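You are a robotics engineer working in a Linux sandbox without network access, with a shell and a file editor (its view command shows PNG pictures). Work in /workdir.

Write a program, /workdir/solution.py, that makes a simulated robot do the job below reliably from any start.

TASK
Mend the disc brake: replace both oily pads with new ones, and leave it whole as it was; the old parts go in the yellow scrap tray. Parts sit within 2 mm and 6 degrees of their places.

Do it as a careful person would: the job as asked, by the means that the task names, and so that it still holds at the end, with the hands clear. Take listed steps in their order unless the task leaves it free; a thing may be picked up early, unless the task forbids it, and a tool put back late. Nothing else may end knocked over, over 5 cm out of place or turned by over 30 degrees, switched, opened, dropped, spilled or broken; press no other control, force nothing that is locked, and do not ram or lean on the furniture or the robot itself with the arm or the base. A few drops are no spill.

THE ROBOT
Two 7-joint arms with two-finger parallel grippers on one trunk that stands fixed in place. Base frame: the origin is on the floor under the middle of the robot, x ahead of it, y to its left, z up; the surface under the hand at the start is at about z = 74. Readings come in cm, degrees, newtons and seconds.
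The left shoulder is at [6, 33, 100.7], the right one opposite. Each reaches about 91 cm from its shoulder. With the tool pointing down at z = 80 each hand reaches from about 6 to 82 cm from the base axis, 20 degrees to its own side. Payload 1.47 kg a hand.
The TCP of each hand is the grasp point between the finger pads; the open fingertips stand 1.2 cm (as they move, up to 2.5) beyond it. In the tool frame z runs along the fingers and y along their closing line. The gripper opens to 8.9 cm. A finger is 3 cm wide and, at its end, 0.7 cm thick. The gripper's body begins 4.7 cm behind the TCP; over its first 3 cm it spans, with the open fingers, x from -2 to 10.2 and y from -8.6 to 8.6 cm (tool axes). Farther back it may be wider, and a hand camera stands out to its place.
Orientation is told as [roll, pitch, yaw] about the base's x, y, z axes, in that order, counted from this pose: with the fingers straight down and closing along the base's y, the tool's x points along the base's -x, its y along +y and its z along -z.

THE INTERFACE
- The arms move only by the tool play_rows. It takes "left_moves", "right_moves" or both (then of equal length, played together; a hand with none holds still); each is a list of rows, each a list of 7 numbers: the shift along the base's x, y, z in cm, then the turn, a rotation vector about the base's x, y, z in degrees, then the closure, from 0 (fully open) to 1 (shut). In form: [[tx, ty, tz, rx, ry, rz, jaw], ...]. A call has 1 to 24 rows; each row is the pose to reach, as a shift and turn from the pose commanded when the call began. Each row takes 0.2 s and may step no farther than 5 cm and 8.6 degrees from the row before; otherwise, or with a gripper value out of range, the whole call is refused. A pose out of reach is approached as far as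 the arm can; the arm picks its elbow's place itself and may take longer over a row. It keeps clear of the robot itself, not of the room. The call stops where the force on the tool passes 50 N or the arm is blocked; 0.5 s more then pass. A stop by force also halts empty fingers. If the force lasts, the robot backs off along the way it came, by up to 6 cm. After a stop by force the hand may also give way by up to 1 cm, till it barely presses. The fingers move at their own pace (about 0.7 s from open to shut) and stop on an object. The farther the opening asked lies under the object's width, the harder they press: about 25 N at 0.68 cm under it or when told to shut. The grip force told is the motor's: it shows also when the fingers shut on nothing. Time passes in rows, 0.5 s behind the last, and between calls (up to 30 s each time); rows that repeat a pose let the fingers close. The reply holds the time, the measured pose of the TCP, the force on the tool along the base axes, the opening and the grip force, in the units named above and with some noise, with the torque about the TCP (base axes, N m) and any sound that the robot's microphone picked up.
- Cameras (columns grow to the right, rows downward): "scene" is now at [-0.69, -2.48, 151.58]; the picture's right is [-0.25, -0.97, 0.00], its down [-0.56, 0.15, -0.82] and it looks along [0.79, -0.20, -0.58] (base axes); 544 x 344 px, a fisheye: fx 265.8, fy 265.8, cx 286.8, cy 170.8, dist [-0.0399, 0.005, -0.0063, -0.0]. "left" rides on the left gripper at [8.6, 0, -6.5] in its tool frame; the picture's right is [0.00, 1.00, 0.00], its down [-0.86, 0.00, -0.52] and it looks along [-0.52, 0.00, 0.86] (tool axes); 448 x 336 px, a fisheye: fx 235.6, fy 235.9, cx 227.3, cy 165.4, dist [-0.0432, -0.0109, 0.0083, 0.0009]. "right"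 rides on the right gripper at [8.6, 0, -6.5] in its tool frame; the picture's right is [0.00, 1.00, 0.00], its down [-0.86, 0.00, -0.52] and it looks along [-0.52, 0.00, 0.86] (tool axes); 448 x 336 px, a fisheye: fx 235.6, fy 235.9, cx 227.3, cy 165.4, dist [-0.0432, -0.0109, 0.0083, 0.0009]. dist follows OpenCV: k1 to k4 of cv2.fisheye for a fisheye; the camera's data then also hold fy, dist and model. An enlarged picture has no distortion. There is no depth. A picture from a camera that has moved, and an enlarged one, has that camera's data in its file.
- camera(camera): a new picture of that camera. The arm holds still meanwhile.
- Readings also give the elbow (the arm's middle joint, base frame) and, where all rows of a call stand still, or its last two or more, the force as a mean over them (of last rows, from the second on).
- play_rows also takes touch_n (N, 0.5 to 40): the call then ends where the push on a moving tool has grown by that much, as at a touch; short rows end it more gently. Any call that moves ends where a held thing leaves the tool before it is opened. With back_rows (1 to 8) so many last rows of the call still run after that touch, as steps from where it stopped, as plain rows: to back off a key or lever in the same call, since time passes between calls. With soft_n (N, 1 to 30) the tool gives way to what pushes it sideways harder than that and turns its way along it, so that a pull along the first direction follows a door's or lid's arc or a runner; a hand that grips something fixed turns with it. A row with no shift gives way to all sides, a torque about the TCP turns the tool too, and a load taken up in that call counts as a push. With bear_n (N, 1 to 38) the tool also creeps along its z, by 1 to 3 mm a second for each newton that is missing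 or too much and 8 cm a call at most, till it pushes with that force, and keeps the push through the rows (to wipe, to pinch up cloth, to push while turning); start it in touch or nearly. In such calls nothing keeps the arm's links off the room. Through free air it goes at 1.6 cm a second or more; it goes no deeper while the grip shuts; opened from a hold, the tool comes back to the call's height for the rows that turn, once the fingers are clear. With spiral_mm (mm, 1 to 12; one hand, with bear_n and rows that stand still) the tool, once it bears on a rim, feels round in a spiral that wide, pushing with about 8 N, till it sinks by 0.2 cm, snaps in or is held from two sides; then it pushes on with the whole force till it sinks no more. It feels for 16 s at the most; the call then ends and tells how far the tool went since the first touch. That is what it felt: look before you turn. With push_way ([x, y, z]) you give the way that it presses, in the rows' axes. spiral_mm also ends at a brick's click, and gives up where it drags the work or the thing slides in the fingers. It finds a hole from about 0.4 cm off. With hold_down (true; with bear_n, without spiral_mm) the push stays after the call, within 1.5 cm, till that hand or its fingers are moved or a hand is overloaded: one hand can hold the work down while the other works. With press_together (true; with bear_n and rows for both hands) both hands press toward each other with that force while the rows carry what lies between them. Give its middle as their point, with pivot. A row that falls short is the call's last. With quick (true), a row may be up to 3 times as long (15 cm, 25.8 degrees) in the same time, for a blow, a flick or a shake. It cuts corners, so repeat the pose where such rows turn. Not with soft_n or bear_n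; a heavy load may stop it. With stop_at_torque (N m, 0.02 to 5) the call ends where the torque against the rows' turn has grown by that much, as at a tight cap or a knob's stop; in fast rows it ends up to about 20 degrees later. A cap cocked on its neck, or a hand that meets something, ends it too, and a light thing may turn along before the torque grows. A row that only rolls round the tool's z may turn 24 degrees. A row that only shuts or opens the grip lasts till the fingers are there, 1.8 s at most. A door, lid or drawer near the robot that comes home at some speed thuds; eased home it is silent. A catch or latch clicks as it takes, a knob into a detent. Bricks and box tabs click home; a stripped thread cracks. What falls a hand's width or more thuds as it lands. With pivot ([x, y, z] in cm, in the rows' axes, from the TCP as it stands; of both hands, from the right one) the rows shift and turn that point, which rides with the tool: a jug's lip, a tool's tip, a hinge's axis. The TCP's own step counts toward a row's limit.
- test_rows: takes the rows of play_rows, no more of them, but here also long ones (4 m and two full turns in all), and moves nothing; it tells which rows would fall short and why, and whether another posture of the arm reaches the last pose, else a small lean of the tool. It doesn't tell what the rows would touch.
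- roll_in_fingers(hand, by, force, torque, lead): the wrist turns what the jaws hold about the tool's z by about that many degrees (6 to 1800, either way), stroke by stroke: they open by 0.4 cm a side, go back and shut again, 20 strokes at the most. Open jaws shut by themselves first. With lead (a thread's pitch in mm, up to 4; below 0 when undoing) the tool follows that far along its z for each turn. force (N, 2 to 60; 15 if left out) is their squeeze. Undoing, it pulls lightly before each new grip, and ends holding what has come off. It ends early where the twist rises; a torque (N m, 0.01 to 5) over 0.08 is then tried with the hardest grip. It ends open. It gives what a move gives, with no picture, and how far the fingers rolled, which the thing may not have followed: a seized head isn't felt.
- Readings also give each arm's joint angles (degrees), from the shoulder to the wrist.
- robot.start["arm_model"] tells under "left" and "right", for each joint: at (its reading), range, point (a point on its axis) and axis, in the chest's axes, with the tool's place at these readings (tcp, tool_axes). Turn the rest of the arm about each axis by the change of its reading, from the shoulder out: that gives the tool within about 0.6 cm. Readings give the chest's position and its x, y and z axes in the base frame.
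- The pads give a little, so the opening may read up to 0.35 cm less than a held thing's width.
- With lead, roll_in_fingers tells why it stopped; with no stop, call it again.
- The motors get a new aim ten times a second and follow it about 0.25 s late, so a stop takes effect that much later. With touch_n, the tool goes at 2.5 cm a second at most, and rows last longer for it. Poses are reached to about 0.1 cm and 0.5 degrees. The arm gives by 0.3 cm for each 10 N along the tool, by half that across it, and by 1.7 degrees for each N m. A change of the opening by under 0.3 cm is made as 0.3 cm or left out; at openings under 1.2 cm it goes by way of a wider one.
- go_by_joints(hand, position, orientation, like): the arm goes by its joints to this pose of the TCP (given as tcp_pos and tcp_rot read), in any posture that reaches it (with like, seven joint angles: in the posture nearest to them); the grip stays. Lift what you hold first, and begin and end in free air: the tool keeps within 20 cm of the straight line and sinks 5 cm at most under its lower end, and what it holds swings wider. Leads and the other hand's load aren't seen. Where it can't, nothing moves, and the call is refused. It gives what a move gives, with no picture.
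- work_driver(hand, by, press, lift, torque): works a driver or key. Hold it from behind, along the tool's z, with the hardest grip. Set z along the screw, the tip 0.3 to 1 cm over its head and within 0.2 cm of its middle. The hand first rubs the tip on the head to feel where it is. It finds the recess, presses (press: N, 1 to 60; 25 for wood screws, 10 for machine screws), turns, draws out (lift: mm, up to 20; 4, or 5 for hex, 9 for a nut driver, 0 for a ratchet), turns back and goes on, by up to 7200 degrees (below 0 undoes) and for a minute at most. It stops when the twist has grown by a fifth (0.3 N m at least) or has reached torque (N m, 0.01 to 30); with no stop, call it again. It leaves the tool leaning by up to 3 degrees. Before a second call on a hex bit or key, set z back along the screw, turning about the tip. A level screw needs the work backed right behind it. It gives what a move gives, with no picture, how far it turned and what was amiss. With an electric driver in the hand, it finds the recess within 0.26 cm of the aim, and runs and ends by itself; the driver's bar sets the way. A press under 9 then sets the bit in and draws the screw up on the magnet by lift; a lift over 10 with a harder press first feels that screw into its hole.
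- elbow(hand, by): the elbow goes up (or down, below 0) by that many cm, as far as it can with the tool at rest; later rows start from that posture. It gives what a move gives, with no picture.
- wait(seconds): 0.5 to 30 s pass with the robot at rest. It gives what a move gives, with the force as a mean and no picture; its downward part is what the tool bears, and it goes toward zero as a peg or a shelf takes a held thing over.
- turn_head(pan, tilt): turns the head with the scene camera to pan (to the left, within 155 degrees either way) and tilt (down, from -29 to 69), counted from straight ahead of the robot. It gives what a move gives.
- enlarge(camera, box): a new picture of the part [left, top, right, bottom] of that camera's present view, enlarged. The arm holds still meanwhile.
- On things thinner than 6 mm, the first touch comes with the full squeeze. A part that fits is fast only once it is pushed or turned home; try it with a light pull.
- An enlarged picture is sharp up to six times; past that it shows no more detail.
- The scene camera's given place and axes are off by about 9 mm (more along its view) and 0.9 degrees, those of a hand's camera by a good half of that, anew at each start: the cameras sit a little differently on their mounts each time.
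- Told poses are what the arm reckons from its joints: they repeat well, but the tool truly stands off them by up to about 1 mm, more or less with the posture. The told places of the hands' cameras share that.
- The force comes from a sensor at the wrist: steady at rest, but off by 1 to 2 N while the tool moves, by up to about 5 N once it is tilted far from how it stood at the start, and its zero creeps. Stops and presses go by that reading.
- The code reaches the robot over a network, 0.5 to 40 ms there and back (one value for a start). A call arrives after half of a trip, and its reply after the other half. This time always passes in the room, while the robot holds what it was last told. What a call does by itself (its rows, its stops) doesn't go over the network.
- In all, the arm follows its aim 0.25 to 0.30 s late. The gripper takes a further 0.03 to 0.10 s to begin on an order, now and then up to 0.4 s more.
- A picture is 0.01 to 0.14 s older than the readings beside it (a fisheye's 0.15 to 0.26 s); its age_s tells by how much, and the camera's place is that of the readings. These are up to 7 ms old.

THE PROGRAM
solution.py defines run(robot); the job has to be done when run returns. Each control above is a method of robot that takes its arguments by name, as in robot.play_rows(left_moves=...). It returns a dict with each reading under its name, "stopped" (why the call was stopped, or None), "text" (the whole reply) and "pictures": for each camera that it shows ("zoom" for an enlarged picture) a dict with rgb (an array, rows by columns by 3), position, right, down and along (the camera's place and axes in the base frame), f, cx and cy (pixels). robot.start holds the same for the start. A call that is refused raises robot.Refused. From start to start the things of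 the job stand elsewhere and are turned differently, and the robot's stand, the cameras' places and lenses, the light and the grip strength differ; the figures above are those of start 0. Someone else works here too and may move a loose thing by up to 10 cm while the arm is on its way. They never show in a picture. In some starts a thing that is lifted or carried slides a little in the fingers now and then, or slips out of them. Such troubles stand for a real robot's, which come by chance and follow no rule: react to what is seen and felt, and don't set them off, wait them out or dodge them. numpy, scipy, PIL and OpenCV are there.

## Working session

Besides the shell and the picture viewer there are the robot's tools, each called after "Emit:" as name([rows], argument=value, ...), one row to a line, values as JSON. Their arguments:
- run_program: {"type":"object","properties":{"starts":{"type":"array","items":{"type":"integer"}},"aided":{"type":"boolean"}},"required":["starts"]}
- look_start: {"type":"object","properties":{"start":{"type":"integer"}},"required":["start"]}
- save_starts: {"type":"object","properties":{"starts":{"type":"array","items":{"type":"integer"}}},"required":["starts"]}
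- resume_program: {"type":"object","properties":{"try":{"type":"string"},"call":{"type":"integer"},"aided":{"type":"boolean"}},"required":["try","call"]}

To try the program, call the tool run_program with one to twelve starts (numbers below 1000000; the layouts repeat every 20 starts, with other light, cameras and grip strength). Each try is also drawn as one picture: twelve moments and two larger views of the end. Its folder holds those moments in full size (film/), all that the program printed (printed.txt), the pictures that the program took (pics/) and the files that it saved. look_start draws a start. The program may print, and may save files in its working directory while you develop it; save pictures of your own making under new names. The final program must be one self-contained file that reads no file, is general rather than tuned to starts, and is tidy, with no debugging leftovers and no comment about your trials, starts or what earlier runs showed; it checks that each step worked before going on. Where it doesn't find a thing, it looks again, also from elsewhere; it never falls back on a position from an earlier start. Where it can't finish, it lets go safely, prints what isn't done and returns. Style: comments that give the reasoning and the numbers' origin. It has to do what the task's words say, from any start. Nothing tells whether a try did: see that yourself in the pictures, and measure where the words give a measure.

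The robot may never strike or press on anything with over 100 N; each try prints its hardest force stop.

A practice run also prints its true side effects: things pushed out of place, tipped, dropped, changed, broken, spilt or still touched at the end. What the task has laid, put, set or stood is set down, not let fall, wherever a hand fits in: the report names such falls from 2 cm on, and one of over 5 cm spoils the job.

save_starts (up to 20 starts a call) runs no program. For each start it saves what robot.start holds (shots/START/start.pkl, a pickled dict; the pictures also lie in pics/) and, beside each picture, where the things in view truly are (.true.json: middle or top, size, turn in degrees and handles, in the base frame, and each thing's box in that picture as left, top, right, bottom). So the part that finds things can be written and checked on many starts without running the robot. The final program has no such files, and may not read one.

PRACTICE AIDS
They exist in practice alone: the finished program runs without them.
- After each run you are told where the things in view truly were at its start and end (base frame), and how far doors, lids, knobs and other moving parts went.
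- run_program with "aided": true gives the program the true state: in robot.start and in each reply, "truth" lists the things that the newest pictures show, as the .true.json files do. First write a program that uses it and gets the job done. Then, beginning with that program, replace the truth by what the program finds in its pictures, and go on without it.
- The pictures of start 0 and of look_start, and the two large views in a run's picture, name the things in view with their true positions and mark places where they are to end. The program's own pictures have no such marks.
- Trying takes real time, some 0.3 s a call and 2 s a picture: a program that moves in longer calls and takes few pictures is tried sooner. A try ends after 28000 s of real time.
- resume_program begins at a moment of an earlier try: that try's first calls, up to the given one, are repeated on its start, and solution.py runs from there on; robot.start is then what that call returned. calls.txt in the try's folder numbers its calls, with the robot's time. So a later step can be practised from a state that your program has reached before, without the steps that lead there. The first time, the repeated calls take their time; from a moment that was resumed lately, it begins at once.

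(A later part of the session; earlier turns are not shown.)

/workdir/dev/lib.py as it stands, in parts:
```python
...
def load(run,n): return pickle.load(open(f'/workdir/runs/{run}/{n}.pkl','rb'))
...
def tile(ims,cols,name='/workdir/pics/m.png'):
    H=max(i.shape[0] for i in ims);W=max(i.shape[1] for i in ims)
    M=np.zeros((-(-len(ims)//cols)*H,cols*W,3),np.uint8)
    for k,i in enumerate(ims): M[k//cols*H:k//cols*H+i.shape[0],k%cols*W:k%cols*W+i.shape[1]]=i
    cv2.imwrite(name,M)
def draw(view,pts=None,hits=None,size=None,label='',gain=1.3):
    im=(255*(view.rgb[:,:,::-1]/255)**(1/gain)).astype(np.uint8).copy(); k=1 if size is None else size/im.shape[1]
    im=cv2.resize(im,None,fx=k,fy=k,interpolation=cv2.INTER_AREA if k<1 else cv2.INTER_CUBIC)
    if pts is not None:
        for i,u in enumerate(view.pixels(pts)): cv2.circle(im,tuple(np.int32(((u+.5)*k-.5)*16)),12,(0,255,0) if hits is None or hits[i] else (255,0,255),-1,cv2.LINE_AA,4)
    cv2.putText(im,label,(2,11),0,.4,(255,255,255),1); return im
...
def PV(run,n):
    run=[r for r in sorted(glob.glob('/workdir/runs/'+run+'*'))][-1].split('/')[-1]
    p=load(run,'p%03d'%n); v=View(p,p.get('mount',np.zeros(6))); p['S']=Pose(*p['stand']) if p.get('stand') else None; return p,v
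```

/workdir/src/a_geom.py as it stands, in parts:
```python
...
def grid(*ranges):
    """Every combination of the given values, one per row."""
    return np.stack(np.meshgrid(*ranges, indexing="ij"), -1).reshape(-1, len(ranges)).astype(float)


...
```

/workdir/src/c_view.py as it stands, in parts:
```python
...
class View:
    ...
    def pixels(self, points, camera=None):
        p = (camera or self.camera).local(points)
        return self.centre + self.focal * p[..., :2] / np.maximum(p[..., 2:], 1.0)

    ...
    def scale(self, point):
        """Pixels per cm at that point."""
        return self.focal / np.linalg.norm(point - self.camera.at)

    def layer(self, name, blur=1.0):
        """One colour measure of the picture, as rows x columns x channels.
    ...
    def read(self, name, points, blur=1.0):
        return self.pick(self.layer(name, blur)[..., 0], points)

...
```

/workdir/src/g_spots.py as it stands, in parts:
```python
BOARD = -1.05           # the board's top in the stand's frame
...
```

```bash
cd /workdir; cat dev/inject.py dev/wrap.py dev/build.py dev/sum.py dev/show.py dev/lib.py; cat dev/v19.py dev/v14.py; head -c 1500 dev/drops.py
```

```text
# dev only: lets go of a carried thing at a random point of its way
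import random, zlib
PLAN = dict(old=0.3, new=1.0, pin=0.0)
_get = _Robot.__getattr__
def _inject(self, name):
    plain = _get(self, name)
    if name != 'play_rows': return plain
    def call(**kw):
        I = _D.setdefault('inj', dict(rnd=random.Random(zlib.crc32(self._r.start['pictures']['left']['rgb'].tobytes()) + SALT), left=None, right=None, n={}))
        key = [k for k in kw if k.endswith('_moves')][0]; job = _D['job']; arm = [a for a in job.arms if a.name == key[:-6]][0]
        if not arm.load: I[arm.name] = None; return plain(**kw)
        kind = 'pin' if arm is job.pin_arm else 'new' if job.blocks else 'old'
        if I[arm.name] is None:
            n = I['n'][kind] = I['n'].get(kind, 0) + 1
            I[arm.name] = I['rnd'].uniform(*REACH[kind]) if I['rnd'].random() < PLAN[kind] * 0.75 ** (n - 1) else 1e9
        rows = np.array(kw[key]); path = np.linalg.norm(rows[:, :3], axis=1)
        if len(kw) > 1 or path[-1] < max(I[arm.name], 1.5): I[arm.name] -= path[-1]; return plain(**kw)
        k = min(int(np.argmax(path >= I[arm.name])), len(rows) - 2); I[arm.name] = None
        rows = rows[:k + 2]; rows[k:, 6] = 1 - (arm.load + 0.9) / FULL_OPENING
        note('>> INJECT', kind)
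        plain(**{key: rows.tolist()}); return plain(**{key: [[0, 0, 0, 0, 0, 0, 1.0]] * 2})
    return call
_Robot.__getattr__ = _inject
REACH = dict(old=(1, 32), new=(1, 28), pin=(5, 70)); SALT = 0


# ---------------------------------------------------------------- dev harness
import pickle, traceback, time as _time
np.set_printoptions(suppress=True, linewidth=200, precision=2)
_D = dict(n=0, t=0, truth=[], log=None)
def note(*a):
    if _D['log'] is None: _D['log'] = open('log.txt', 'w', buffering=1)
    print('%3d %5.1f' % (_D['n'], _D['t']), *a, file=_D['log'])
def _things(name): return [t for t in _D['truth'] if t['name'] in name]
def check_stand(arm):
    c = _things(('brake caliper',))
    if c:
        arm.err = (arm.stand.at - c[0]['centre'] + [0, 0, 2.85])
        note('   stand err', arm.name, arm.err, 'yaw %.1f (%.0f)' % (np.degrees(np.arctan2(arm.stand.axes[1, 0], arm.stand.axes[0, 0])), c[0]['yaw']), c[0]['centre'])
def check_pad(arm, pad):
    c = _things(('oily pad', 'new silver pad')); m = pad([0, .07, -.445])
    if c:
        t = min(c, key=lambda t: np.linalg.norm(t['centre'] - m)); note('   pad err', m - t['centre'], 'rel', m - t['centre'] - arm.err, t['name'], t['tilt'], t['yaw'])
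def check_pin(arm, pin):
    c = _things(('pad pin',))
    if c: note('   pin err', pin([0, 1.785, 0]) - (np.array(c[0]['centre']) - _things(('brake caliper',))[0]['centre'] + [0, 0, 2.85]), c[0]['tilt'], c[0]['yaw'])
def _pack(v): return ('P', v.at, v.axes) if isinstance(v, Pose) else [_pack(x) for x in v] if isinstance(v, list) else v
def _unpack(v): return Pose(v[1], v[2]) if isinstance(v, tuple) and isinstance(v[0], str) else [_unpack(x) for x in v] if isinstance(v, list) else v
class _Robot:
    def __init__(self, robot): self._r = robot; self.start = robot.start; self.Refused = robot.Refused; self.state = dict(robot.start); _D['states'] = open('states.pkl', 'wb'); pickle.dump(dict(robot.start), open('start.pkl', 'wb'))
    def __getattr__(self, name):
        def call(**kw):
            r = getattr(self._r, name)(**kw); _D['n'] += 1; _D['t'] = r.get('time_s', _D['t']); self.state.update(r)
            if 'truth' in r: _D['truth'] = r['truth']
            ex = [x for x in r['text'].split('\n') if x.startswith('heard') or 'out of reach' in x]
            if r['stopped'] or ex: note('   !', name, (r['stopped'] or '')[:150], ex)
            if name == 'enlarge':
                z = dict(r['pictures']['zoom']); z.update(hand=kw['camera'], truth=r.get('truth', []), state={k: v for k, v in self.state.items() if k.startswith(('left_', 'right_'))})
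                arm = [a for a in _D['job'].arms if a.name == kw['camera']]
                if arm: z.update(mount=arm[0].mount, stand=arm[0].stand and (arm[0].stand.at, arm[0].stand.axes))
                pickle.dump(z, open('p%03d.pkl' % _D['n'], 'wb'))
            j = _D['job']; pk = lambda d: {k: _pack(v) for k, v in d.items() if k not in ('robot', 'arms', 'pad_arm', 'pin_arm', 'reading', 'lens')}
            pickle.dump((_D['n'], pk(vars(j)), [pk(vars(a)) for a in j.arms]), _D['states']); _D['states'].flush()
            return r
        return call
_init = Job.__init__
def _init2(self, robot): _D['job'] = self; _init(self, robot)
Job.__init__ = _init2
_run = run
def run(robot):
    t = _time.process_time(); _run(_Robot(robot)); note('end; cpu %.0f' % (_time.process_time() - t))

def resume(robot, run, n):
    first = pickle.load(open(f'/workdir/runs/{run}/start.pkl', 'rb')); now = robot.start
    R = _Robot(robot); R.start = first; pickle.dump(first, open('start.pkl', 'wb')); job = Job(R); _D['n'] = n; _D['truth'] = now.get('truth', [])
    f = open(f'/workdir/runs/{run}/states.pkl', 'rb')
    while True:
        k, js, arms = pickle.load(f)
        if k == n: break
    up = lambda d: {k: _unpack(v) for k, v in d.items()}
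    vars(job).update(up(js))
    for a, d in zip(job.arms, arms): vars(a).update(up(d)); a.reading = {**first, **now}; a.err = getattr(a, 'err', np.zeros(3))
    return job
import glob,sys,re
mode=sys.argv[1] if len(sys.argv)>1 else 'dev'
s='\n\n'.join(open(f).read() for f in sorted(glob.glob('/workdir/src/*.py')))
if mode=='final': s=''.join(l for l in s.splitlines(True) if not l.rstrip().endswith('#dev'))
else:
    s+=open('/workdir/dev/wrap.py').read()
    for f in sys.argv[2:]: s+=open(f).read()
compile(s,'solution.py','exec'); open('/workdir/solution.py','w').write(s); print(mode,len(s.splitlines()),'lines')
import sys,glob,re
for r in sorted(glob.glob('/workdir/runs/%s_*'%sys.argv[1]),key=lambda r:int(r.split('start')[-1])):
    L=open(r+'/log.txt').read().splitlines()
    g=lambda p:[m.group(1) for l in L for m in [re.search(p,l)] if m]
    print(r.split('/')[-1],'cal',g(r'calibrated.*\] (\d\.\d\d)'),'head',g(r'head out (\S+)'),'pad',g(r'pad stopped at (\S+)'),'seat',g(r'seat .*\] (\S+)$'),'new',g(r'new pad .*\] (\S+)$'),'held',min(g(r' held .*\] (\S+)$') or ['']),'pin',g(r'pin miss.*\] (\d\.\d\d)'),'tip',g(r'tip reached (\S+)'),L[-1][:40])
    for l in L:
        if ('!' in l and 'heard: pop' not in l and 'heard: snap' not in l) or 'Trouble:' in l or 'Dropped:' in l or 'Error' in l or 'skipped' in l or '>>' in l: print('     ',l[:190])
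exec(open('/workdir/dev/lib.py').read())
ims=[]
for a in sys.argv[3:]:
    r,ns=a.split(':')
    for n in ns.split(','): ims.append(draw(PV(r,int(n))[1],size=int(sys.argv[2]),label=r[4:]+' '+n,gain=1.5))
tile(ims,int(sys.argv[1]))
import glob,pickle,sys,time
NOTES=[]
def note(*a): NOTES.append(' '.join(map(str,a)))
for f in sorted(glob.glob('/workdir/src/[a-h]_*.py')): exec(compile(open(f).read(),f,'exec'))
np.set_printoptions(suppress=True,linewidth=170,precision=3)
def load(run,n): return pickle.load(open(f'/workdir/runs/{run}/{n}.pkl','rb'))
def truth(p,name): return [t for t in p['truth'] if t['name']==name]
RUNS=[r.split('/')[-1] for r in sorted(glob.glob('/workdir/runs/01[45]_*'))]
def yawof(p): return np.degrees(np.arctan2(p.axes[1,0],p.axes[0,0]))
def tile(ims,cols,name='/workdir/pics/m.png'):
    H=max(i.shape[0] for i in ims);W=max(i.shape[1] for i in ims)
    M=np.zeros((-(-len(ims)//cols)*H,cols*W,3),np.uint8)
    for k,i in enumerate(ims): M[k//cols*H:k//cols*H+i.shape[0],k%cols*W:k%cols*W+i.shape[1]]=i
    cv2.imwrite(name,M)
def draw(view,pts=None,hits=None,size=None,label='',gain=1.3):
    im=(255*(view.rgb[:,:,::-1]/255)**(1/gain)).astype(np.uint8).copy(); k=1 if size is None else size/im.shape[1]
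    im=cv2.resize(im,None,fx=k,fy=k,interpolation=cv2.INTER_AREA if k<1 else cv2.INTER_CUBIC)
    if pts is not None:
        for i,u in enumerate(view.pixels(pts)): cv2.circle(im,tuple(np.int32(((u+.5)*k-.5)*16)),12,(0,255,0) if hits is None or hits[i] else (255,0,255),-1,cv2.LINE_AA,4)
    cv2.putText(im,label,(2,11),0,.4,(255,255,255),1); return im
M=pickle.load(open('/workdir/dev/mounts.pkl','rb')); R0=np.diag([-1.,1,-1])
def tcp(p,h): s=p['state']; return Pose(s[h+'_tcp_pos'],Rotation.from_euler('xyz',s[h+'_tcp_rot'],degrees=True).as_matrix()@R0)
def V(r,n):
    p=load(r,n); return p,View(p,M[r,p['hand']][2] if p['hand']!='scene' else np.zeros(6))
def padpic(v,P,size=400,label='',above=-9): return draw(v,P(PAD_POINTS[pad_shows(v,P,above)]),None,size,label)
def PV(run,n):
    run=[r for r in sorted(glob.glob('/workdir/runs/'+run+'*'))][-1].split('/')[-1]
    p=load(run,'p%03d'%n); v=View(p,p.get('mount',np.zeros(6))); p['S']=Pose(*p['stand']) if p.get('stand') else None; return p,v
exec(open('/workdir/dev/lib.py').read())
import warnings; warnings.simplefilter('ignore')
ims=[]
for a in sys.argv[1:]:
    r,n,kind=a.split(':'); n=int(n); P=[PV(r,k) for k in (n-4,n-2,n)]; S=P[0][0]['S']
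    wood=np.nanmedian([v.pick(v.layer('any',2),S(ring(9.0)-Z)) for p,v in P],axis=(0,1)); print(wood)
    for p,v in P: ims.append(draw(v,size=448,label=a))
    for p,v in P: ims.append(np.dstack([np.uint8(255*pad_coloured(v,kind,wood))]*3))
tile(ims,3)
exec(open('/workdir/dev/drops.py').read().split("if __name__")[0])
import warnings; warnings.simplefilter('ignore')
res={}
for k in range(int(sys.argv[1]),len(D),int(sys.argv[2])):
    d=D[k]; S=G(d['run'],d['near'][0])[0]; views=[G(d['run'],n)[1] for n in d['near']]; wide=[G(d['run'],n)[1] for n in d['wide']]
    for v in wide: v.finger_row=v.pixels(tcp(load(d['run'],'p%03d'%d['wide'][wide.index(v)]),'left')([2.2,0,2.6]))[1]
    wood=np.nanmedian([v.pick(v.layer('any',2),S(ring(9.0)-Z)) for v in wide],axis=(0,1))
    spots=find_loose_spots(wide,S,'oily' if d['old'] else 'new',wood)
    dist=[np.linalg.norm((s-d['true'])[:2]) for s in spots]; i=int(np.argmin(dist)) if spots else -1
    sp=NOTES[-1][12:]
    spot=spots[i] if spots and dist[i]<2.5 else d['true']+[.7,-.7,.4]
    t=time.time(); P,a=find_loose_pad(views,spot,'oily' if d['old'] else 'new',wood)
    print(k,'rank',i,'of',len(spots),(spot-d['true']).round(1) if spots and dist[i]<2.5 else 'MISS',re.findall(r'0\.\d+\)',sp)[:5],'| %.2f'%a,(P([0,.07,-.445])-d['true']).round(2),'tilt %.0f'%np.degrees(np.arccos(P.axes[2,2])),d['info'].split(']')[1].split()[0],NOTES[-1][11:],'%.0fs'%(time.time()-t),flush=True)
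    res[k]=(P.at,P.axes,a)
pickle.dump(res,open('/workdir/dev/loose%s.pkl'%sys.argv[1],'wb'))
exec(open('/workdir/dev/lib.py').read())
import re
def drops():
    out=[]
    for r in sorted(glob.glob('/workdir/runs/022_*')):
        r=r.split('/')[-1]; wide=[]; near=[]
        for l in open(f'/workdir/runs/{r}/log.txt'):
            n=int(l.split()[0]) if l.split() and l.split()[0].isdigit() else 0
            if 'WIDE' in l: wide=(wide+[n])[-3:]
            if ' PAD ' in l: info=l.split('PAD')[1].strip(); near=[]
            if 'NEAR' in l:
                near.append(n)
                if len(near)==3:
                    c,s=[np.array(eval(x)) for x in re.findall(r'\[.*?\]',l)]
                    out.append(dict(run=r,wide=wide,near=near,info=info,true=c,spot=s,old='oily' in l))
    return out
def G(r,n):
    p=load(r,'p%03d'%n); v=View(p,p['mount']); return Pose(*p['stand']),v
D=drops()
if __name__=='__main__':
    for k,d in enumerate(D): print(k,d['run'][4:],d['info'])
    tile([draw(G(d['run'],d['near'][0])[1],size=200,label=str(k)) for k,d in enumerate(D)],8)
```

```bash
cd /workdir; python3 dev/sum.py 025 | cut -c1-200 | head -120
```

```text
025_start0 cal ['0.90', '0.91'] head ['-0.04', '1.02'] pad [] seat ['0.70', '0.84'] new [] held  pin [] tip [] 181 260.8 end; cpu 72
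       96 108.0 >> INJECT old
       98 111.0 >> dropped old [ -0.72 -16.98   7.7 ]
      118 128.9 >> loose oily [ -1.19 -12.3    0.54] foot [ 0.02 -0.91 -0.4 ] fins 0.9 0.78
      118 128.9 >> plan head bite 0.80 swing -66 head [ 0.   -0.    1.71] z [ 0.01  0.   -1.  ] x [-0.01  1.    0.  ]
      125 157.4 >> lowered to 0.36 [-0.5  1.2  2.9]
      143 177.0 >> loose oily [ -2.23 -19.02  -0.58] foot [ 0.1  -0.99  0.1 ] fins 1.0 0.79
      149 190.3 >> loose oily [-0.33 -0.38  2.99] foot [0.11 0.17 0.98] fins 0.2 0.41
      155 204.1 >> loose oily [ 0.29 -0.55  3.11] foot [-0.09  0.35  0.93] fins -0.3 0.36
      167 222.8 >> loose oily [1.59 0.81 4.66] foot [-0.03 -0.02 -1.  ] fins 0.0 0.36
      173 235.9 >> loose oily [1.37 1.25 4.47] foot [-0.05 -0.71  0.7 ] fins -0.7 0.36
      179 249.4 >> loose oily [-0.31  0.49  5.49] foot [-0.01  0.01  1.  ] fins -0.0 0.61
      <run_path>.Trouble: no grasp is open to the oily pad that lies at [45.4  2.2 81. ]
025_start3 cal ['0.89', '0.92'] head ['-0.00', '0.96'] pad [] seat ['0.74', '0.86', '0.36', '0.87', '0.34', '0.23', '0.42', '0.16'] new ['0.92'] held 0.73 pin [] tip [] 243 304.1 end; cpu 40
       93 112.0 >> INJECT old
       94 113.3    ! play_rows  ['heard: thud']
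       95 114.9 >> dropped old [ -1.06 -11.5   15.46]
      114 129.4 >> loose oily [-0.69 -9.98  0.15] foot [-0.02  0.8  -0.6 ] fins -0.8 0.69
      114 129.4 >> plan head bite 0.98 swing 53 head [0.   0.   1.73] z [-0.01  0.   -1.  ] x [ 0.  1. -0.]
      120 157.1 >> lowered to 0.62 [-1.2  1.2  5.4]
      138 177.3 >> loose oily [ 0.32 -9.94  0.28] foot [-0.02  0.8  -0.6 ] fins -0.8 0.64
      138 177.3 >> plan head bite 0.98 swing -53 head [ 0.   -0.    1.62] z [-0.01  0.   -1.  ] x [-0. -1.  0.]
      145 199.8 >> lowered to 0.31 [-0.4  0.9  2.9]
      218 272.2 >> INJECT new
      219 273.6    ! play_rows  ['heard: thud']
      220 275.1 >> dropped new [ 0.01 -0.26 12.42]
      241 292.4 >> loose new [-8.27  2.36 -0.32] foot [-0.21  0.98  0.01] fins 1.0 0.83
      <run_path>.Trouble: no grasp is open to the new pad that lies at [42.4  3.8 75.5]
025_start5 cal ['0.92', '0.91'] head ['-0.06', '0.88', '1.24'] pad ['-0.00'] seat ['0.80', '0.86', '0.46', '0.86', '0.47', '0.26', '0.47', '0.26', '0.48', '0.20', '0.53', '0.70'] new ['0.88', '0.71'] 
      164 180.0 >> INJECT new
      165 181.2    ! play_rows  ['heard: thud']
      166 182.6 >> dropped new [-0.09  4.66 15.51]
      186 198.3 >> loose new [-0.17  6.76  0.11] foot [ 0.28  0.85 -0.45] fins -0.9 0.61
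      186 198.3 >> plan head bite 0.97 swing -78 head [-0.01  0.    1.45] z [-0.08 -0.25 -0.97] x [-0.32 -0.91  0.26]
      192 223.0 >> lowered to 0.50 [-0.8  0.6  3.1]
      196 228.2 >> INJECT new
      197 229.5    ! play_rows  ['heard: thud']
      198 230.9 >> dropped new [-0.57  5.64 19.51]
      224 252.7 >> loose new [ 2.63 -1.32  9.57] foot [ 0.14 -0.39  0.91] fins -0.4 0.28
      230 266.6 >> loose new [ 2.4  -2.2   8.56] foot [-0.01  0.93  0.36] fins -0.9 0.31
      307 347.4 >> loose new [0.26 0.57 6.41] foot [-0.07 -0.1   0.99] fins -0.1 0.52
      313 360.7 >> loose new [0.05 0.15 7.01] foot [0.01 0.14 0.99] fins 0.1 0.50
      319 373.6 >> loose new [ 3.31 -1.17  9.46] foot [ 0.97 -0.05  0.23] fins 1.0 0.26
      325 387.4 >> loose new [ 2.81 -1.14  7.64] foot [-1.    0.    0.08] fins -1.0 0.32
      <run_path>.Trouble: no new pad is to be seen
025_start12 cal ['0.93', '0.92'] head ['-0.04', '0.84', '1.14'] pad [] seat ['0.81', '0.86', '0.56', '0.87', '0.61', '0.51', '0.58', '0.45', '0.62', '0.41', '0.54', '0.43', '0.61', '0.43', '0.58', '0.
      166 180.3 >> INJECT new
      167 181.5    ! play_rows  ['heard: thud']
      168 182.9 >> dropped new [ 0.    4.42 15.48]
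      188 198.4 >> loose new [-7.62  5.58  0.04] foot [0.88 0.24 0.42] fins 0.9 0.74
      188 198.4 >> plan head bite 0.33 swing -100 head [ 0.63 -0.    1.91] z [ 0.25  0.06 -0.97] x [-0.94 -0.23 -0.26]
      196 225.7 >> lowered to 0.08 [-0.7  0.9  2.9]
      198 228.6 >> INJECT new
      200 231.2 >> dropped new [-9.06  5.15 11.14]
      221 248.6 >> loose new [-7.52  5.48  0.02] foot [0.9  0.15 0.41] fins 0.9 0.75
      221 248.6 >> plan head bite 0.32 swing -99 head [ 0.63 -0.    1.91] z [ 0.26  0.04 -0.97] x [-0.96 -0.14 -0.26]
      229 273.5 >> lowered to 0.10 [0.3 0.6 2.4]
      240 290.0 >> pivoted [0.2 0.  0.2] 4.2 [-0.06 -0.86  4.87]
      250 304.0 >> pivoted [ 0.2  0.2 -0.3] 4.2 [ 0.06 -0.84  4.89]
      288 341.5 >> loose new [-6.46 13.07 -0.7 ] foot [1.   0.   0.09] fins 1.0 0.90
      288 341.5 >> plan head bite 0.56 swing -95 head [ 0.   -0.    1.85] z [ 0.  0. -1.] x [-1.    0.02  0.  ]
      297 368.6 >> lowered to 0.10 [-1.5  1.4  6.6]
      304 378.3 >> INJECT new
      305 379.4    ! play_rows  ['heard: thud']
      306 380.8 >> dropped new [-0.34  9.09 10.17]
      327 398.6 >> loose new [-7.02  4.47  0.22] foot [ 0.84 -0.4   0.37] fins 0.9 0.82
      327 398.6 >> plan head bite 0.37 swing -97 head [ 1.12 -0.05  1.86] z [ 0.28 -0.01 -0.96] x [-0.87  0.42 -0.26]
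      336 424.4 >> lowered to 0.04 [ 1.3 -0.6  4.7]
      343 434.3 >> INJECT new
      344 435.3    ! play_rows  ['heard: thud']
      345 436.6 >> dropped new [-0.22  9.69 12.7 ]
      372 459.9 >> loose new [ 2.31 -1.57  8.86] foot [-0.13  0.99  0.11] fins -0.9 0.30
      378 474.2 >> loose new [ 2.3  -1.54  6.1 ] foot [-0.99  0.   -0.16] fins -1.0 0.33
      392 496.3 >> INJECT new
      394 499.2 >> dropped new [-0.46 17.2   7.11]
      421 522.0 >> loose new [ 2.61 -1.44  9.87] foot [-0.12 -0.38  0.92] fins -0.4 0.26
      427 536.2 >> loose new [ 2.44 -2.17  8.43] foot [-0.03  0.94  0.33] fins -0.9 0.30
      460 572.1 >> loose new [ 4.06 -1.41  9.56] foot [-0.12 -0.26  0.96] fins 0.3 0.28
      466 587.1 >> loose new [ 5.97 -1.73  7.04] foot [ 0.81 -0.03  0.58] fins -0.8 0.31
      <run_path>.Trouble: no new pad is to be seen
```

```bash
cd /workdir; grep -n "loose spots" runs/025_start12/log.txt runs/025_start5/log.txt | cut -c1-260; python3 dev/v19.py 025_start12:360:new 025_start5:212:new
```

```text
runs/025_start12/log.txt:83:182 192.9 loose spots [([14.5, 12.0, 0.0], 0.44), ([-8.5, 5.5, -1.0], 0.44), ([14.0, -10.5, -1.0], 0.43), ([14.5, 18.5, 0.0], 0.43), ([15.0, 1.5, -1.0], 0.38), ([-3.0, 5.0, 8.0], 0.16)]
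runs/025_start12/log.txt:103:215 243.4 loose spots [([-8.0, 5.5, -1.0], 0.48), ([14.5, 12.0, 0.0], 0.44), ([14.5, 18.5, 0.0], 0.44), ([14.0, -10.5, -1.0], 0.43), ([15.0, 1.5, -1.0], 0.37), ([-3.0, 5.0, 8.0], 0.17)]
runs/025_start12/log.txt:146:282 336.5 loose spots [([-6.0, 13.0, -1.0], 0.59), ([14.5, 12.0, 0.0], 0.45), ([14.5, 18.5, 0.0], 0.44), ([14.0, -10.5, -1.0], 0.43), ([14.0, -7.5, -1.0], 0.42), ([15.0, 1.5, -1.0], 0.38), ([15.0, -13.0, -1.0], 0.25)]
runs/025_start12/log.txt:170:321 393.4 loose spots [([-7.5, 4.5, -1.0], 0.51), ([15.0, 12.0, -1.0], 0.45), ([15.0, 19.0, -1.0], 0.44), ([14.0, -10.0, -1.0], 0.41), ([15.0, 1.5, -1.0], 0.38)]
runs/025_start12/log.txt:194:360 449.2 loose spots [([14.5, 18.5, 0.0], 0.45), ([14.5, 12.0, 0.0], 0.45), ([13.5, -10.0, 0.0], 0.44), ([15.0, 1.5, -1.0], 0.38)]
runs/025_start12/log.txt:195:366 454.6 loose spots [([12.0, -9.5, 1.0], 0.28), ([14.0, -4.5, -1.0], 0.23), ([4.5, -3.5, 8.0], 0.23), ([13.0, 12.0, 1.0], 0.23), ([15.5, 12.5, -1.0], 0.23), ([14.5, 1.0, -1.0], 0.17)]
runs/025_start12/log.txt:202:384 487.9 loose spots [([15.0, -14.0, -1.0], 0.44), ([14.5, -11.5, 0.0], 0.43), ([13.5, -5.0, 0.0], 0.32)]
runs/025_start12/log.txt:216:409 511.2 loose spots [([14.5, 12.5, 0.0], 0.45), ([14.5, 18.5, 0.0], 0.44), ([14.0, -10.5, -1.0], 0.43), ([15.0, 1.5, -1.0], 0.38), ([15.0, -13.0, -1.0], 0.25)]
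runs/025_start12/log.txt:217:415 516.7 loose spots [([13.0, -9.5, 0.0], 0.28), ([13.0, 12.0, 1.0], 0.23), ([13.0, -4.0, 0.0], 0.23), ([4.5, -3.5, 8.0], 0.23), ([14.5, 1.0, -1.0], 0.18)]
runs/025_start12/log.txt:224:433 549.7 loose spots [([14.5, -14.0, -1.0], 0.44), ([14.5, -11.5, -1.0], 0.43), ([14.0, -5.0, -1.0], 0.32)]
runs/025_start12/log.txt:229:448 561.3 loose spots [([14.5, 12.0, 0.0], 0.45), ([15.0, 19.0, -1.0], 0.44), ([14.0, -10.5, -1.0], 0.44), ([14.0, -7.5, -1.0], 0.41), ([15.0, 1.5, -1.0], 0.38)]
runs/025_start12/log.txt:230:454 566.8 loose spots [([12.0, -9.0, 1.0], 0.27), ([14.0, -4.5, -1.0], 0.23), ([4.5, -3.5, 8.0], 0.23), ([13.0, 12.0, 1.0], 0.23)]
runs/025_start12/log.txt:237:472 601.8 loose spots [([14.5, -14.0, -1.0], 0.44), ([14.5, -11.5, 0.0], 0.43), ([14.0, -4.0, -1.0], 0.32)]
runs/025_start5/log.txt:85:180 193.1 loose spots [([-0.5, 5.5, 0.0], 0.58), ([13.5, 18.5, 0.0], 0.49), ([13.5, 10.0, 0.0], 0.47), ([14.5, -6.5, -1.0], 0.39), ([15.0, -10.5, -1.0], 0.38), ([15.0, -1.5, -1.0], 0.36), ([16.0, -14.5, 1.0], 0.27), ([-4.0, 0.0, 4.0]
runs/025_start5/log.txt:106:212 241.8 loose spots [([13.5, 19.0, -1.0], 0.49), ([14.0, 9.5, -1.0], 0.48), ([14.5, -7.0, -1.0], 0.39), ([14.5, -10.5, -1.0], 0.38), ([15.0, -1.5, -1.0], 0.36), ([16.0, -14.5, 1.0], 0.29)]
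runs/025_start5/log.txt:107:218 247.4 loose spots [([14.0, -9.5, 0.0], 0.28), ([13.0, 10.0, 0.0], 0.23), ([14.0, 10.5, -1.0], 0.23), ([12.0, -5.5, 1.0], 0.21), ([4.5, -3.5, 8.0], 0.19), ([14.5, -1.5, -1.0], 0.17), ([4.5, 3.5, 8.0], 0.15)]
runs/025_start5/log.txt:114:236 280.7 loose spots [([16.0, -17.0, -1.0], 0.44), ([16.0, -14.0, -1.0], 0.43), ([14.0, -1.5, 0.0], 0.4), ([14.5, -7.5, -1.0], 0.35)]
runs/025_start5/log.txt:157:295 336.7 loose spots [([13.5, 18.0, 0.0], 0.5), ([14.0, 10.0, -1.0], 0.47), ([15.0, -10.5, -1.0], 0.39), ([14.5, -6.5, -1.0], 0.37), ([15.0, -1.0, -1.0], 0.37), ([16.0, -14.5, 1.0], 0.28), ([-0.5, 0.5, 8.0], 0.25)]
runs/025_start5/log.txt:158:301 342.3 loose spots [([13.0, -9.0, 1.0], 0.28), ([12.0, 10.0, 1.0], 0.23), ([14.5, -6.0, -1.0], 0.22), ([-0.5, 0.5, 8.0], 0.18), ([5.0, -3.0, 8.0], 0.17), ([4.5, 3.5, 8.0], 0.14)]
runs/025_start5/log.txt:171:331 401.0 loose spots [([16.0, -16.5, -1.0], 0.44), ([16.0, -14.0, -1.0], 0.43), ([14.5, -1.0, -1.0], 0.39), ([14.5, -7.0, -1.0], 0.34)]
[4.954 0.539 0.209]
[4.945 0.573 0.205]
```

View /workdir/pics/m.png

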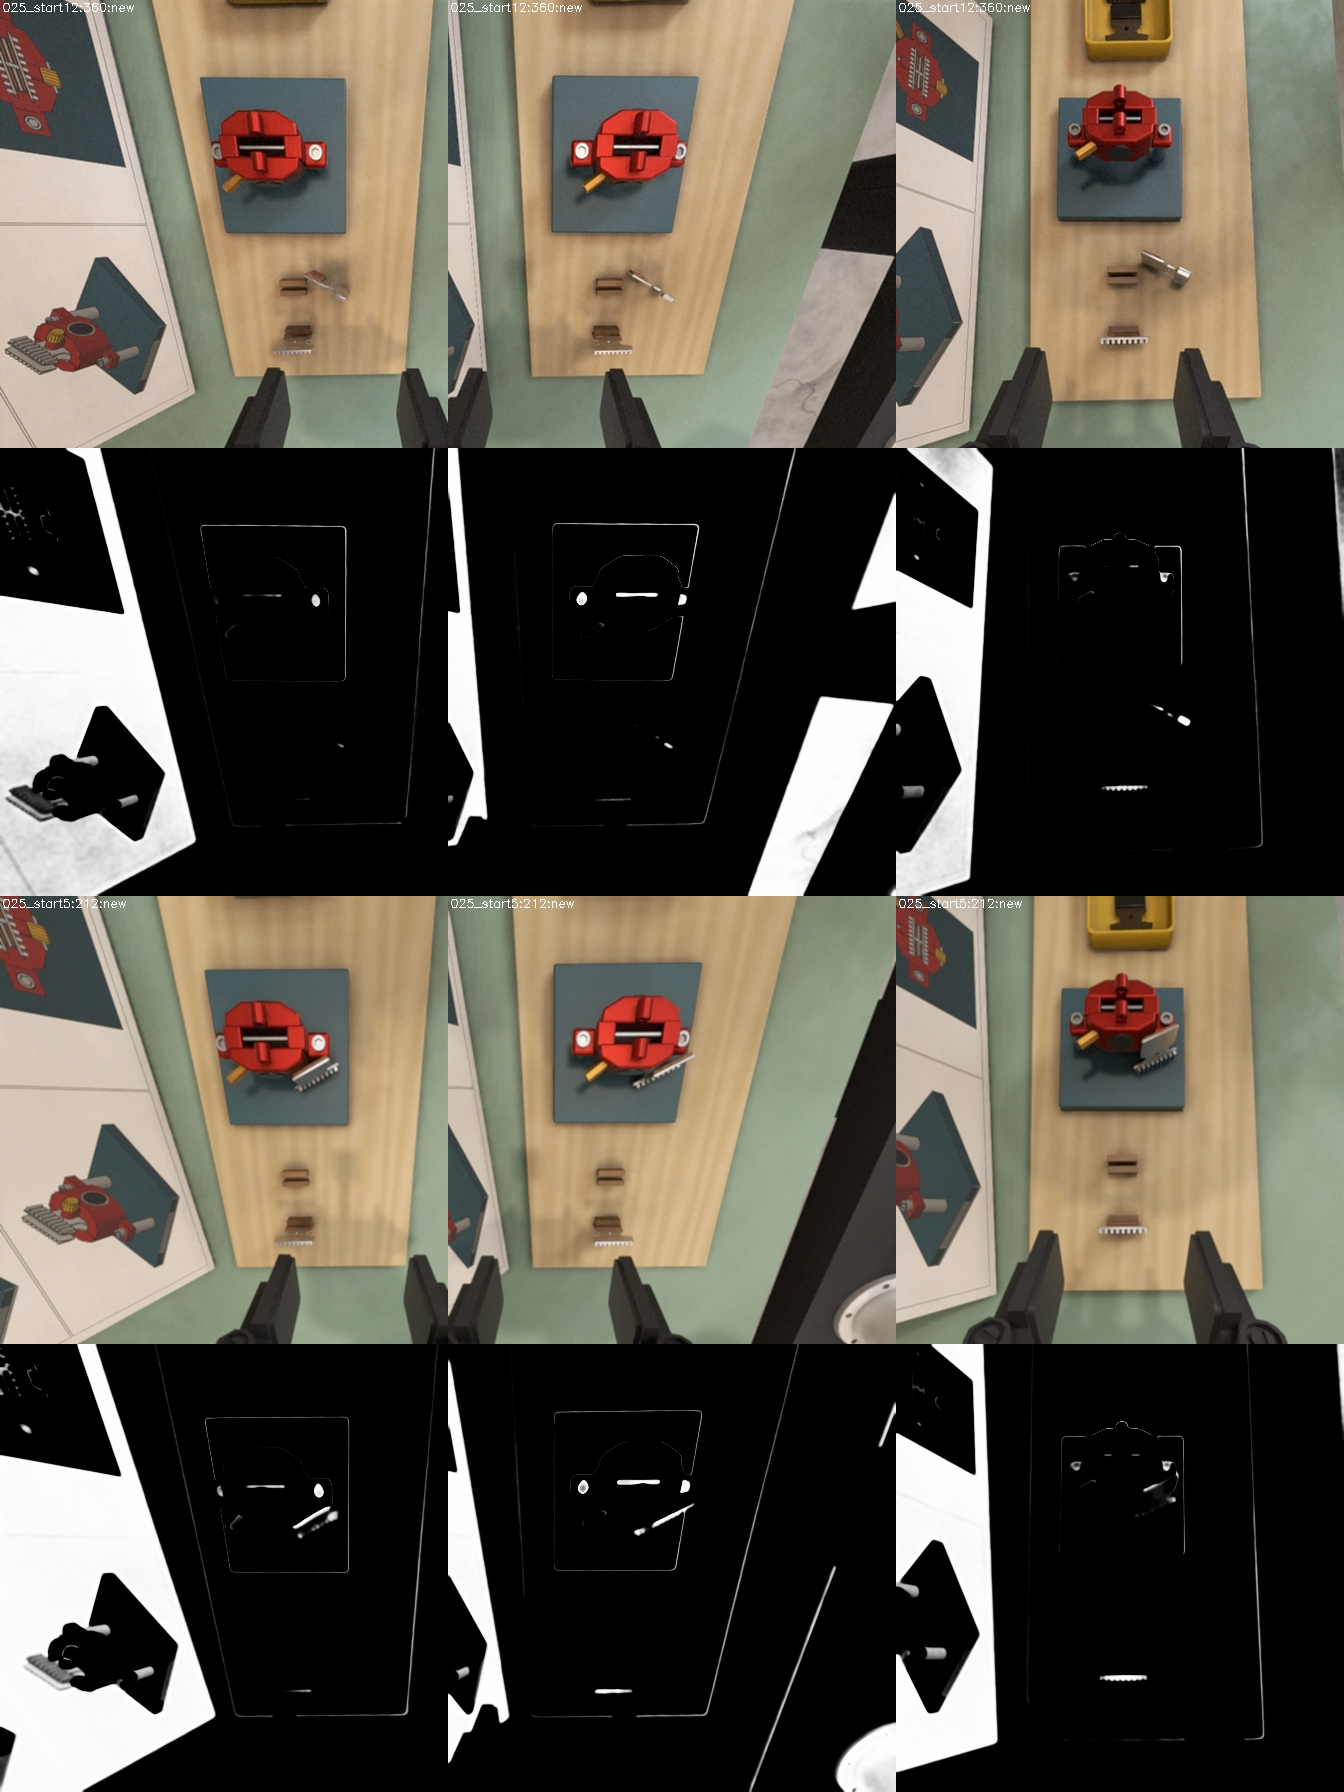

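```bash
cd /workdir; cat > dev/v20.py <<'EOF'
exec(open('/workdir/dev/lib.py').read())
import warnings; warnings.simplefilter('ignore')
def newly_there(view, before, stand):
    corners = stand(grid([-9, 9], [-9, 9], [BOARD]))
    warp = cv2.getPerspectiveTransform(*(np.float32(v.pixels(corners)) for v in (before, view)))
    old, now = cv2.warpPerspective(before.layer("any", 1.5), warp, view.rgb.shape[1::-1], borderMode=cv2.BORDER_REPLICATE), view.layer("any", 1.5)
    near = np.ones((2 * int(0.2 * view.scale(stand.at)) + 1,) * 2)
    off = np.maximum(now - cv2.dilate(old, near), cv2.erode(old, near) - now).clip(0)
    return np.clip(np.linalg.norm(off * [0.4, 1, 1.5], axis=-1) / 0.08 - 0.7, 0, 1)
ims=[]
for a in sys.argv[1:]:
    r,n,m=a.split(':'); n=int(n); m=int(m); P=[PV(r,k) for k in (n-4,n-2,n)]; Q=[PV(r,k) for k in (m-4,m-2,m)]; S=P[0][0]['S']
    print(P[0][1].size, P[0][1].scale(S.at), [(p[1].camera.at-q[1].camera.at).round(2) for p,q in zip(P,Q)])
    for (p,v),(q,w) in zip(P,Q):
        im=draw(v,size=448,label=a); k=cv2.resize(newly_there(v,w,S),(448,448))[...,None]
        ims.append(np.uint8(im*0.6*(1-k)+k*np.array([255,0,255])))
tile(ims,3)
EOF
python3 dev/v20.py 025_start12:360:282 025_start5:212:180 025_start12:448:182
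```

```text
[448 448] 9.032183953540109 [array([0.1 , 0.05, 0.02]), array([ 0.07, -0.03,  0.01]), array([ 0.04,  0.02, -0.02])]
[448 448] 8.946647414371734 [array([ 0.08, -0.05, -0.  ]), array([-0.12, -0.01, -0.04]), array([0.09, 0.15, 0.08])]
[448 448] 9.113474604123315 [array([ 0.  ,  0.02, -0.06]), array([-0.09,  0.03,  0.12]), array([ 0.02, -0.02, -0.1 ])]
```

View /workdir/pics/m.png

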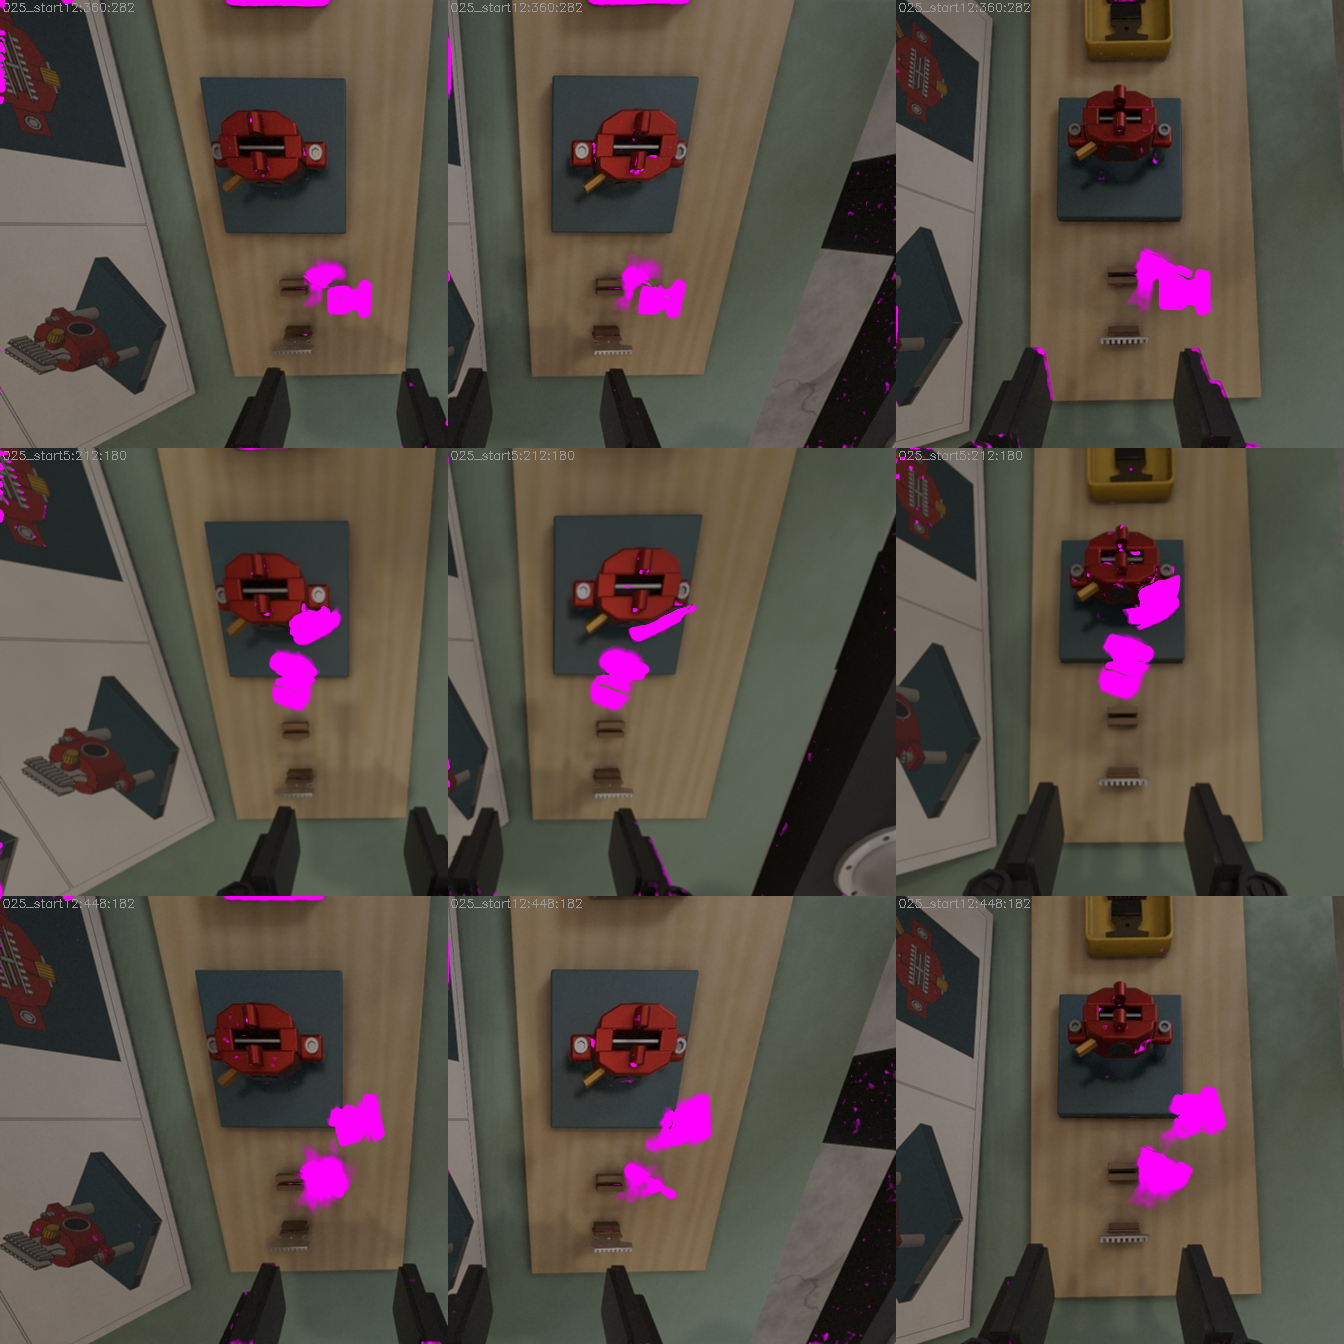

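```bash
cd /workdir; python3 - <<'EOF'
import pickle
for r,n in (('025_start0',118),('025_start3',114),('025_start3',138)):
    p=pickle.load(open(f'runs/{r}/p{n:03d}.pkl','rb')); print(r,n,p['state']['left_width'])
EOF
grep -n "grip" runs/025_start0/log.txt runs/025_start3/log.txt | cut -c1-120; grep -l "Dropped\|left the tool" runs/*/log.txt | head -30
```

```text
025_start0 118 0.0
025_start3 114 0.0
025_start3 138 5.17
runs/025_start0/log.txt:14: 66  75.4 grip right 1.09 [2.9 0.9 0.4]
runs/025_start0/log.txt:19: 77  86.3 grip right 0.95 [2.2 0.5 0.5]
runs/025_start0/log.txt:27: 91 104.0 grip left 4.17 [-2.5  0.1  0.8]
runs/025_start0/log.txt:46:126 158.3 grip left 0.0 [-0.5  1.1  2.8]
runs/025_start3/log.txt:14: 66  78.6 grip right 1.09 [2.5 0.4 0.4]
runs/025_start3/log.txt:19: 77  90.0 grip right 0.95 [ 2.  -6.4  0.4]
runs/025_start3/log.txt:27: 91 109.2 grip left 4.15 [0.2 0.  0.4]
runs/025_start3/log.txt:44:121 158.0 grip left 0.0 [-1.   1.   5.2]
runs/025_start3/log.txt:57:146 201.6 grip left 4.22 [1.9 0.5 3.6]
runs/025_start3/log.txt:76:176 231.5 grip left 4.15 [ 0.2 -0.2 -0.1]
runs/025_start3/log.txt:99:210 265.8 grip left 4.15 [0.1 0.1 0.1]
runs/013_start11/log.txt
runs/015_start20/log.txt
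runs/016_start11/log.txt
runs/016_start20/log.txt
```

```bash
cd /workdir; for r in 013_start11 015_start20 016_start11 016_start20; do echo == $r; grep -B3 -A1 "left the tool" runs/$r/log.txt | cut -c1-170; done; ls runs | tr '\n' ' '; grep -l "left the tool" runs/*/*.txt | head -20
```

```text
== 013_start11
station new l [  42    4  -11  131   70   41 -113] -> [ 30 -12 -23 135  -5  56 -79] dq 0 err [-0.01  0.06 -0.05]  2.3s
grip new l [45.5, 28.98, 79.91] F [-0.3, 0.1, 0.3] w 4.16 g 27.7  
  HELD look 108.0 left new silver pad [-0.02 -0.1   2.61] 2 w 4.16
carry new l [45.62, 18.64, 90.53] F [-0.1, 0.0, 0.1] w 0.0 g 22.8 stopped in row 4 (left hand): the held thing left the tool; the commanded pose is now the measured one [
  SLIP carry new 111.7 left new silver pad [-4.21  0.14 13.24] 1 w 0.0
--
station new l [ 41   5  -3 104   0  69 -51] -> [ 38 -10 -23 133  -5  55 -71] dq 0 err [-0.08  0.12 -0.04]  1.5s
grip new l [45.52, 21.95, 79.94] F [-0.2, -0.1, 0.4] w 4.16 g 28.0  
  HELD look 129.1 left new silver pad [-1.05 -0.07  2.64] 2 w 4.16
carry new l [45.62, 12.64, 90.53] F [0.0, 0.1, -0.2] w 0.0 g 15.5 stopped in row 4 (left hand): the held thing left the tool; the commanded pose is now the measured one [
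  SLIP carry new 132.9 left new silver pad [-3.84 -0.03 14.24] 83 w 0.0
== 015_start20
station new l [  41   14    1  120   70   32 -105] -> [ 40  -7 -20 131  -2  55 -68] dq 3 err [-0.03  0.05 -0.03]  2.4s
grip new l [45.47, 18.88, 79.9] F [0.0, -0.1, 0.2] w 4.17 g 28.3  
  HELD look 101.8 left new silver pad [-0.12  0.07  2.6 ] 1 w 4.17
carry new l [45.57, 7.77, 90.55] F [0.0, -0.5, 0.1] w 0.0 g 22.2 stopped in row 4 (left hand): the held thing left the tool; the commanded pose is now the measured one 
  SLIP carry new 105.7 left new silver pad [-5.11  0.06 13.26] 3 w 0.0
== 016_start11
station new l [ 27 -11 -20 136  -4  54 -80] -> [ 39 -10 -24 133  -5  56 -71] dq 1 err [ 0.02  0.03 -0.03]  1.0s
grip new l [45.51, 23.0, 79.88] F [-0.2, -0.1, 0.4] w 4.16 g 27.4  
  HELD lift new 77.0 left new silver pad [ 0.02 -0.07  2.61] 1 w 4.16
carry1 l [45.53, 23.02, 90.49] F [-0.3, -0.2, -0.1] w 0.96 g 3.5 stopped in row 4 (left hand): the held thing left the tool; the commanded pose is now the measured one 
  SLIP carry1 81.3 left new silver pad [-2.83 -0.09 12.98] 68 w 0.96
== 016_start20
station new l [  25  -29  -21  130  -11   77 -125] -> [ 41  -7 -21 131  -3  56 -67] dq 3 err [-0.02 -0.08  0.  ]  2.0s
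grip new l [45.54, 19.0, 79.88] F [-0.1, 0.0, 0.1] w 4.17 g 27.2  
  HELD lift new 11.6 left new silver pad [0.01 0.01 2.56] 1 w 4.17
carry10 l [45.61, 6.96, 90.55] F [0.0, 0.3, 0.3] w 0.0 g 22.5 stopped in row 4 (left hand): the held thing left the tool; the commanded pose is now the measured one ['hea
  SLIP carry10 30.1 left new silver pad [-6.14  0.09 13.25] 0 w 0.0
station new l [ 43   5 -10 121   1  53 -57] -> [ 39  -2 -12 126   0  56 -62] dq 11 err [-0.03  0.07 -0.04]  1.1s
grip new l [45.45, 13.2, 79.92] F [-0.1, 0.0, 0.1] w 4.17 g 28.0  
  HELD lift new 38.1 left new silver pad [ 0.16 -0.03  2.64] 0 w 4.17
carry8 l [45.48, 3.22, 90.45] F [0.3, 0.0, 0.0] w 0.0 g 16.1 stopped in row 4 (left hand): the held thing left the tool; the commanded pose is now the measured one ['hear
  SLIP carry8 51.8 left new silver pad [-8.96  0.07 14.07] 90 w 0.0
002_start1 003_start0 004_start0 005_start0 006_start0 007_start0 008_start0 009_start1 009_start11 009_start12 009_start13 009_start17 009_start2 009_start26 009_start3 009_start4 009_start47 009_start5 009_start9 010_start0 011_start11 011_start17 012_start11 012_start17 013_start11 013_start17 014_start11 014_start17 014_start31 014_start51 015_start20 015_start21 015_start23 015_start24 015_start28 015_start29 015_start32 015_start33 015_start34 015_start35 015_start37 015_start39 016_start11 016_start20 016_start21 016_start23 017_start0 018_start0 019_start0 020_start0 020_start3 021_start12 021_start13 021_start3 021_start6 021_start7 021_start8 022_start0 022_start1 022_start12 022_start13 022_start2 022_start21 022_start3 022_start4 022_start5 022_start9 023_start10 023_start12 024_start0 024_start12 024_start3 024_start5 025_start0 025_start12 025_start3 025_start5 runs/013_start11/log.txt
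runs/015_start20/log.txt
runs/016_start11/log.txt
runs/016_start20/log.txt
```

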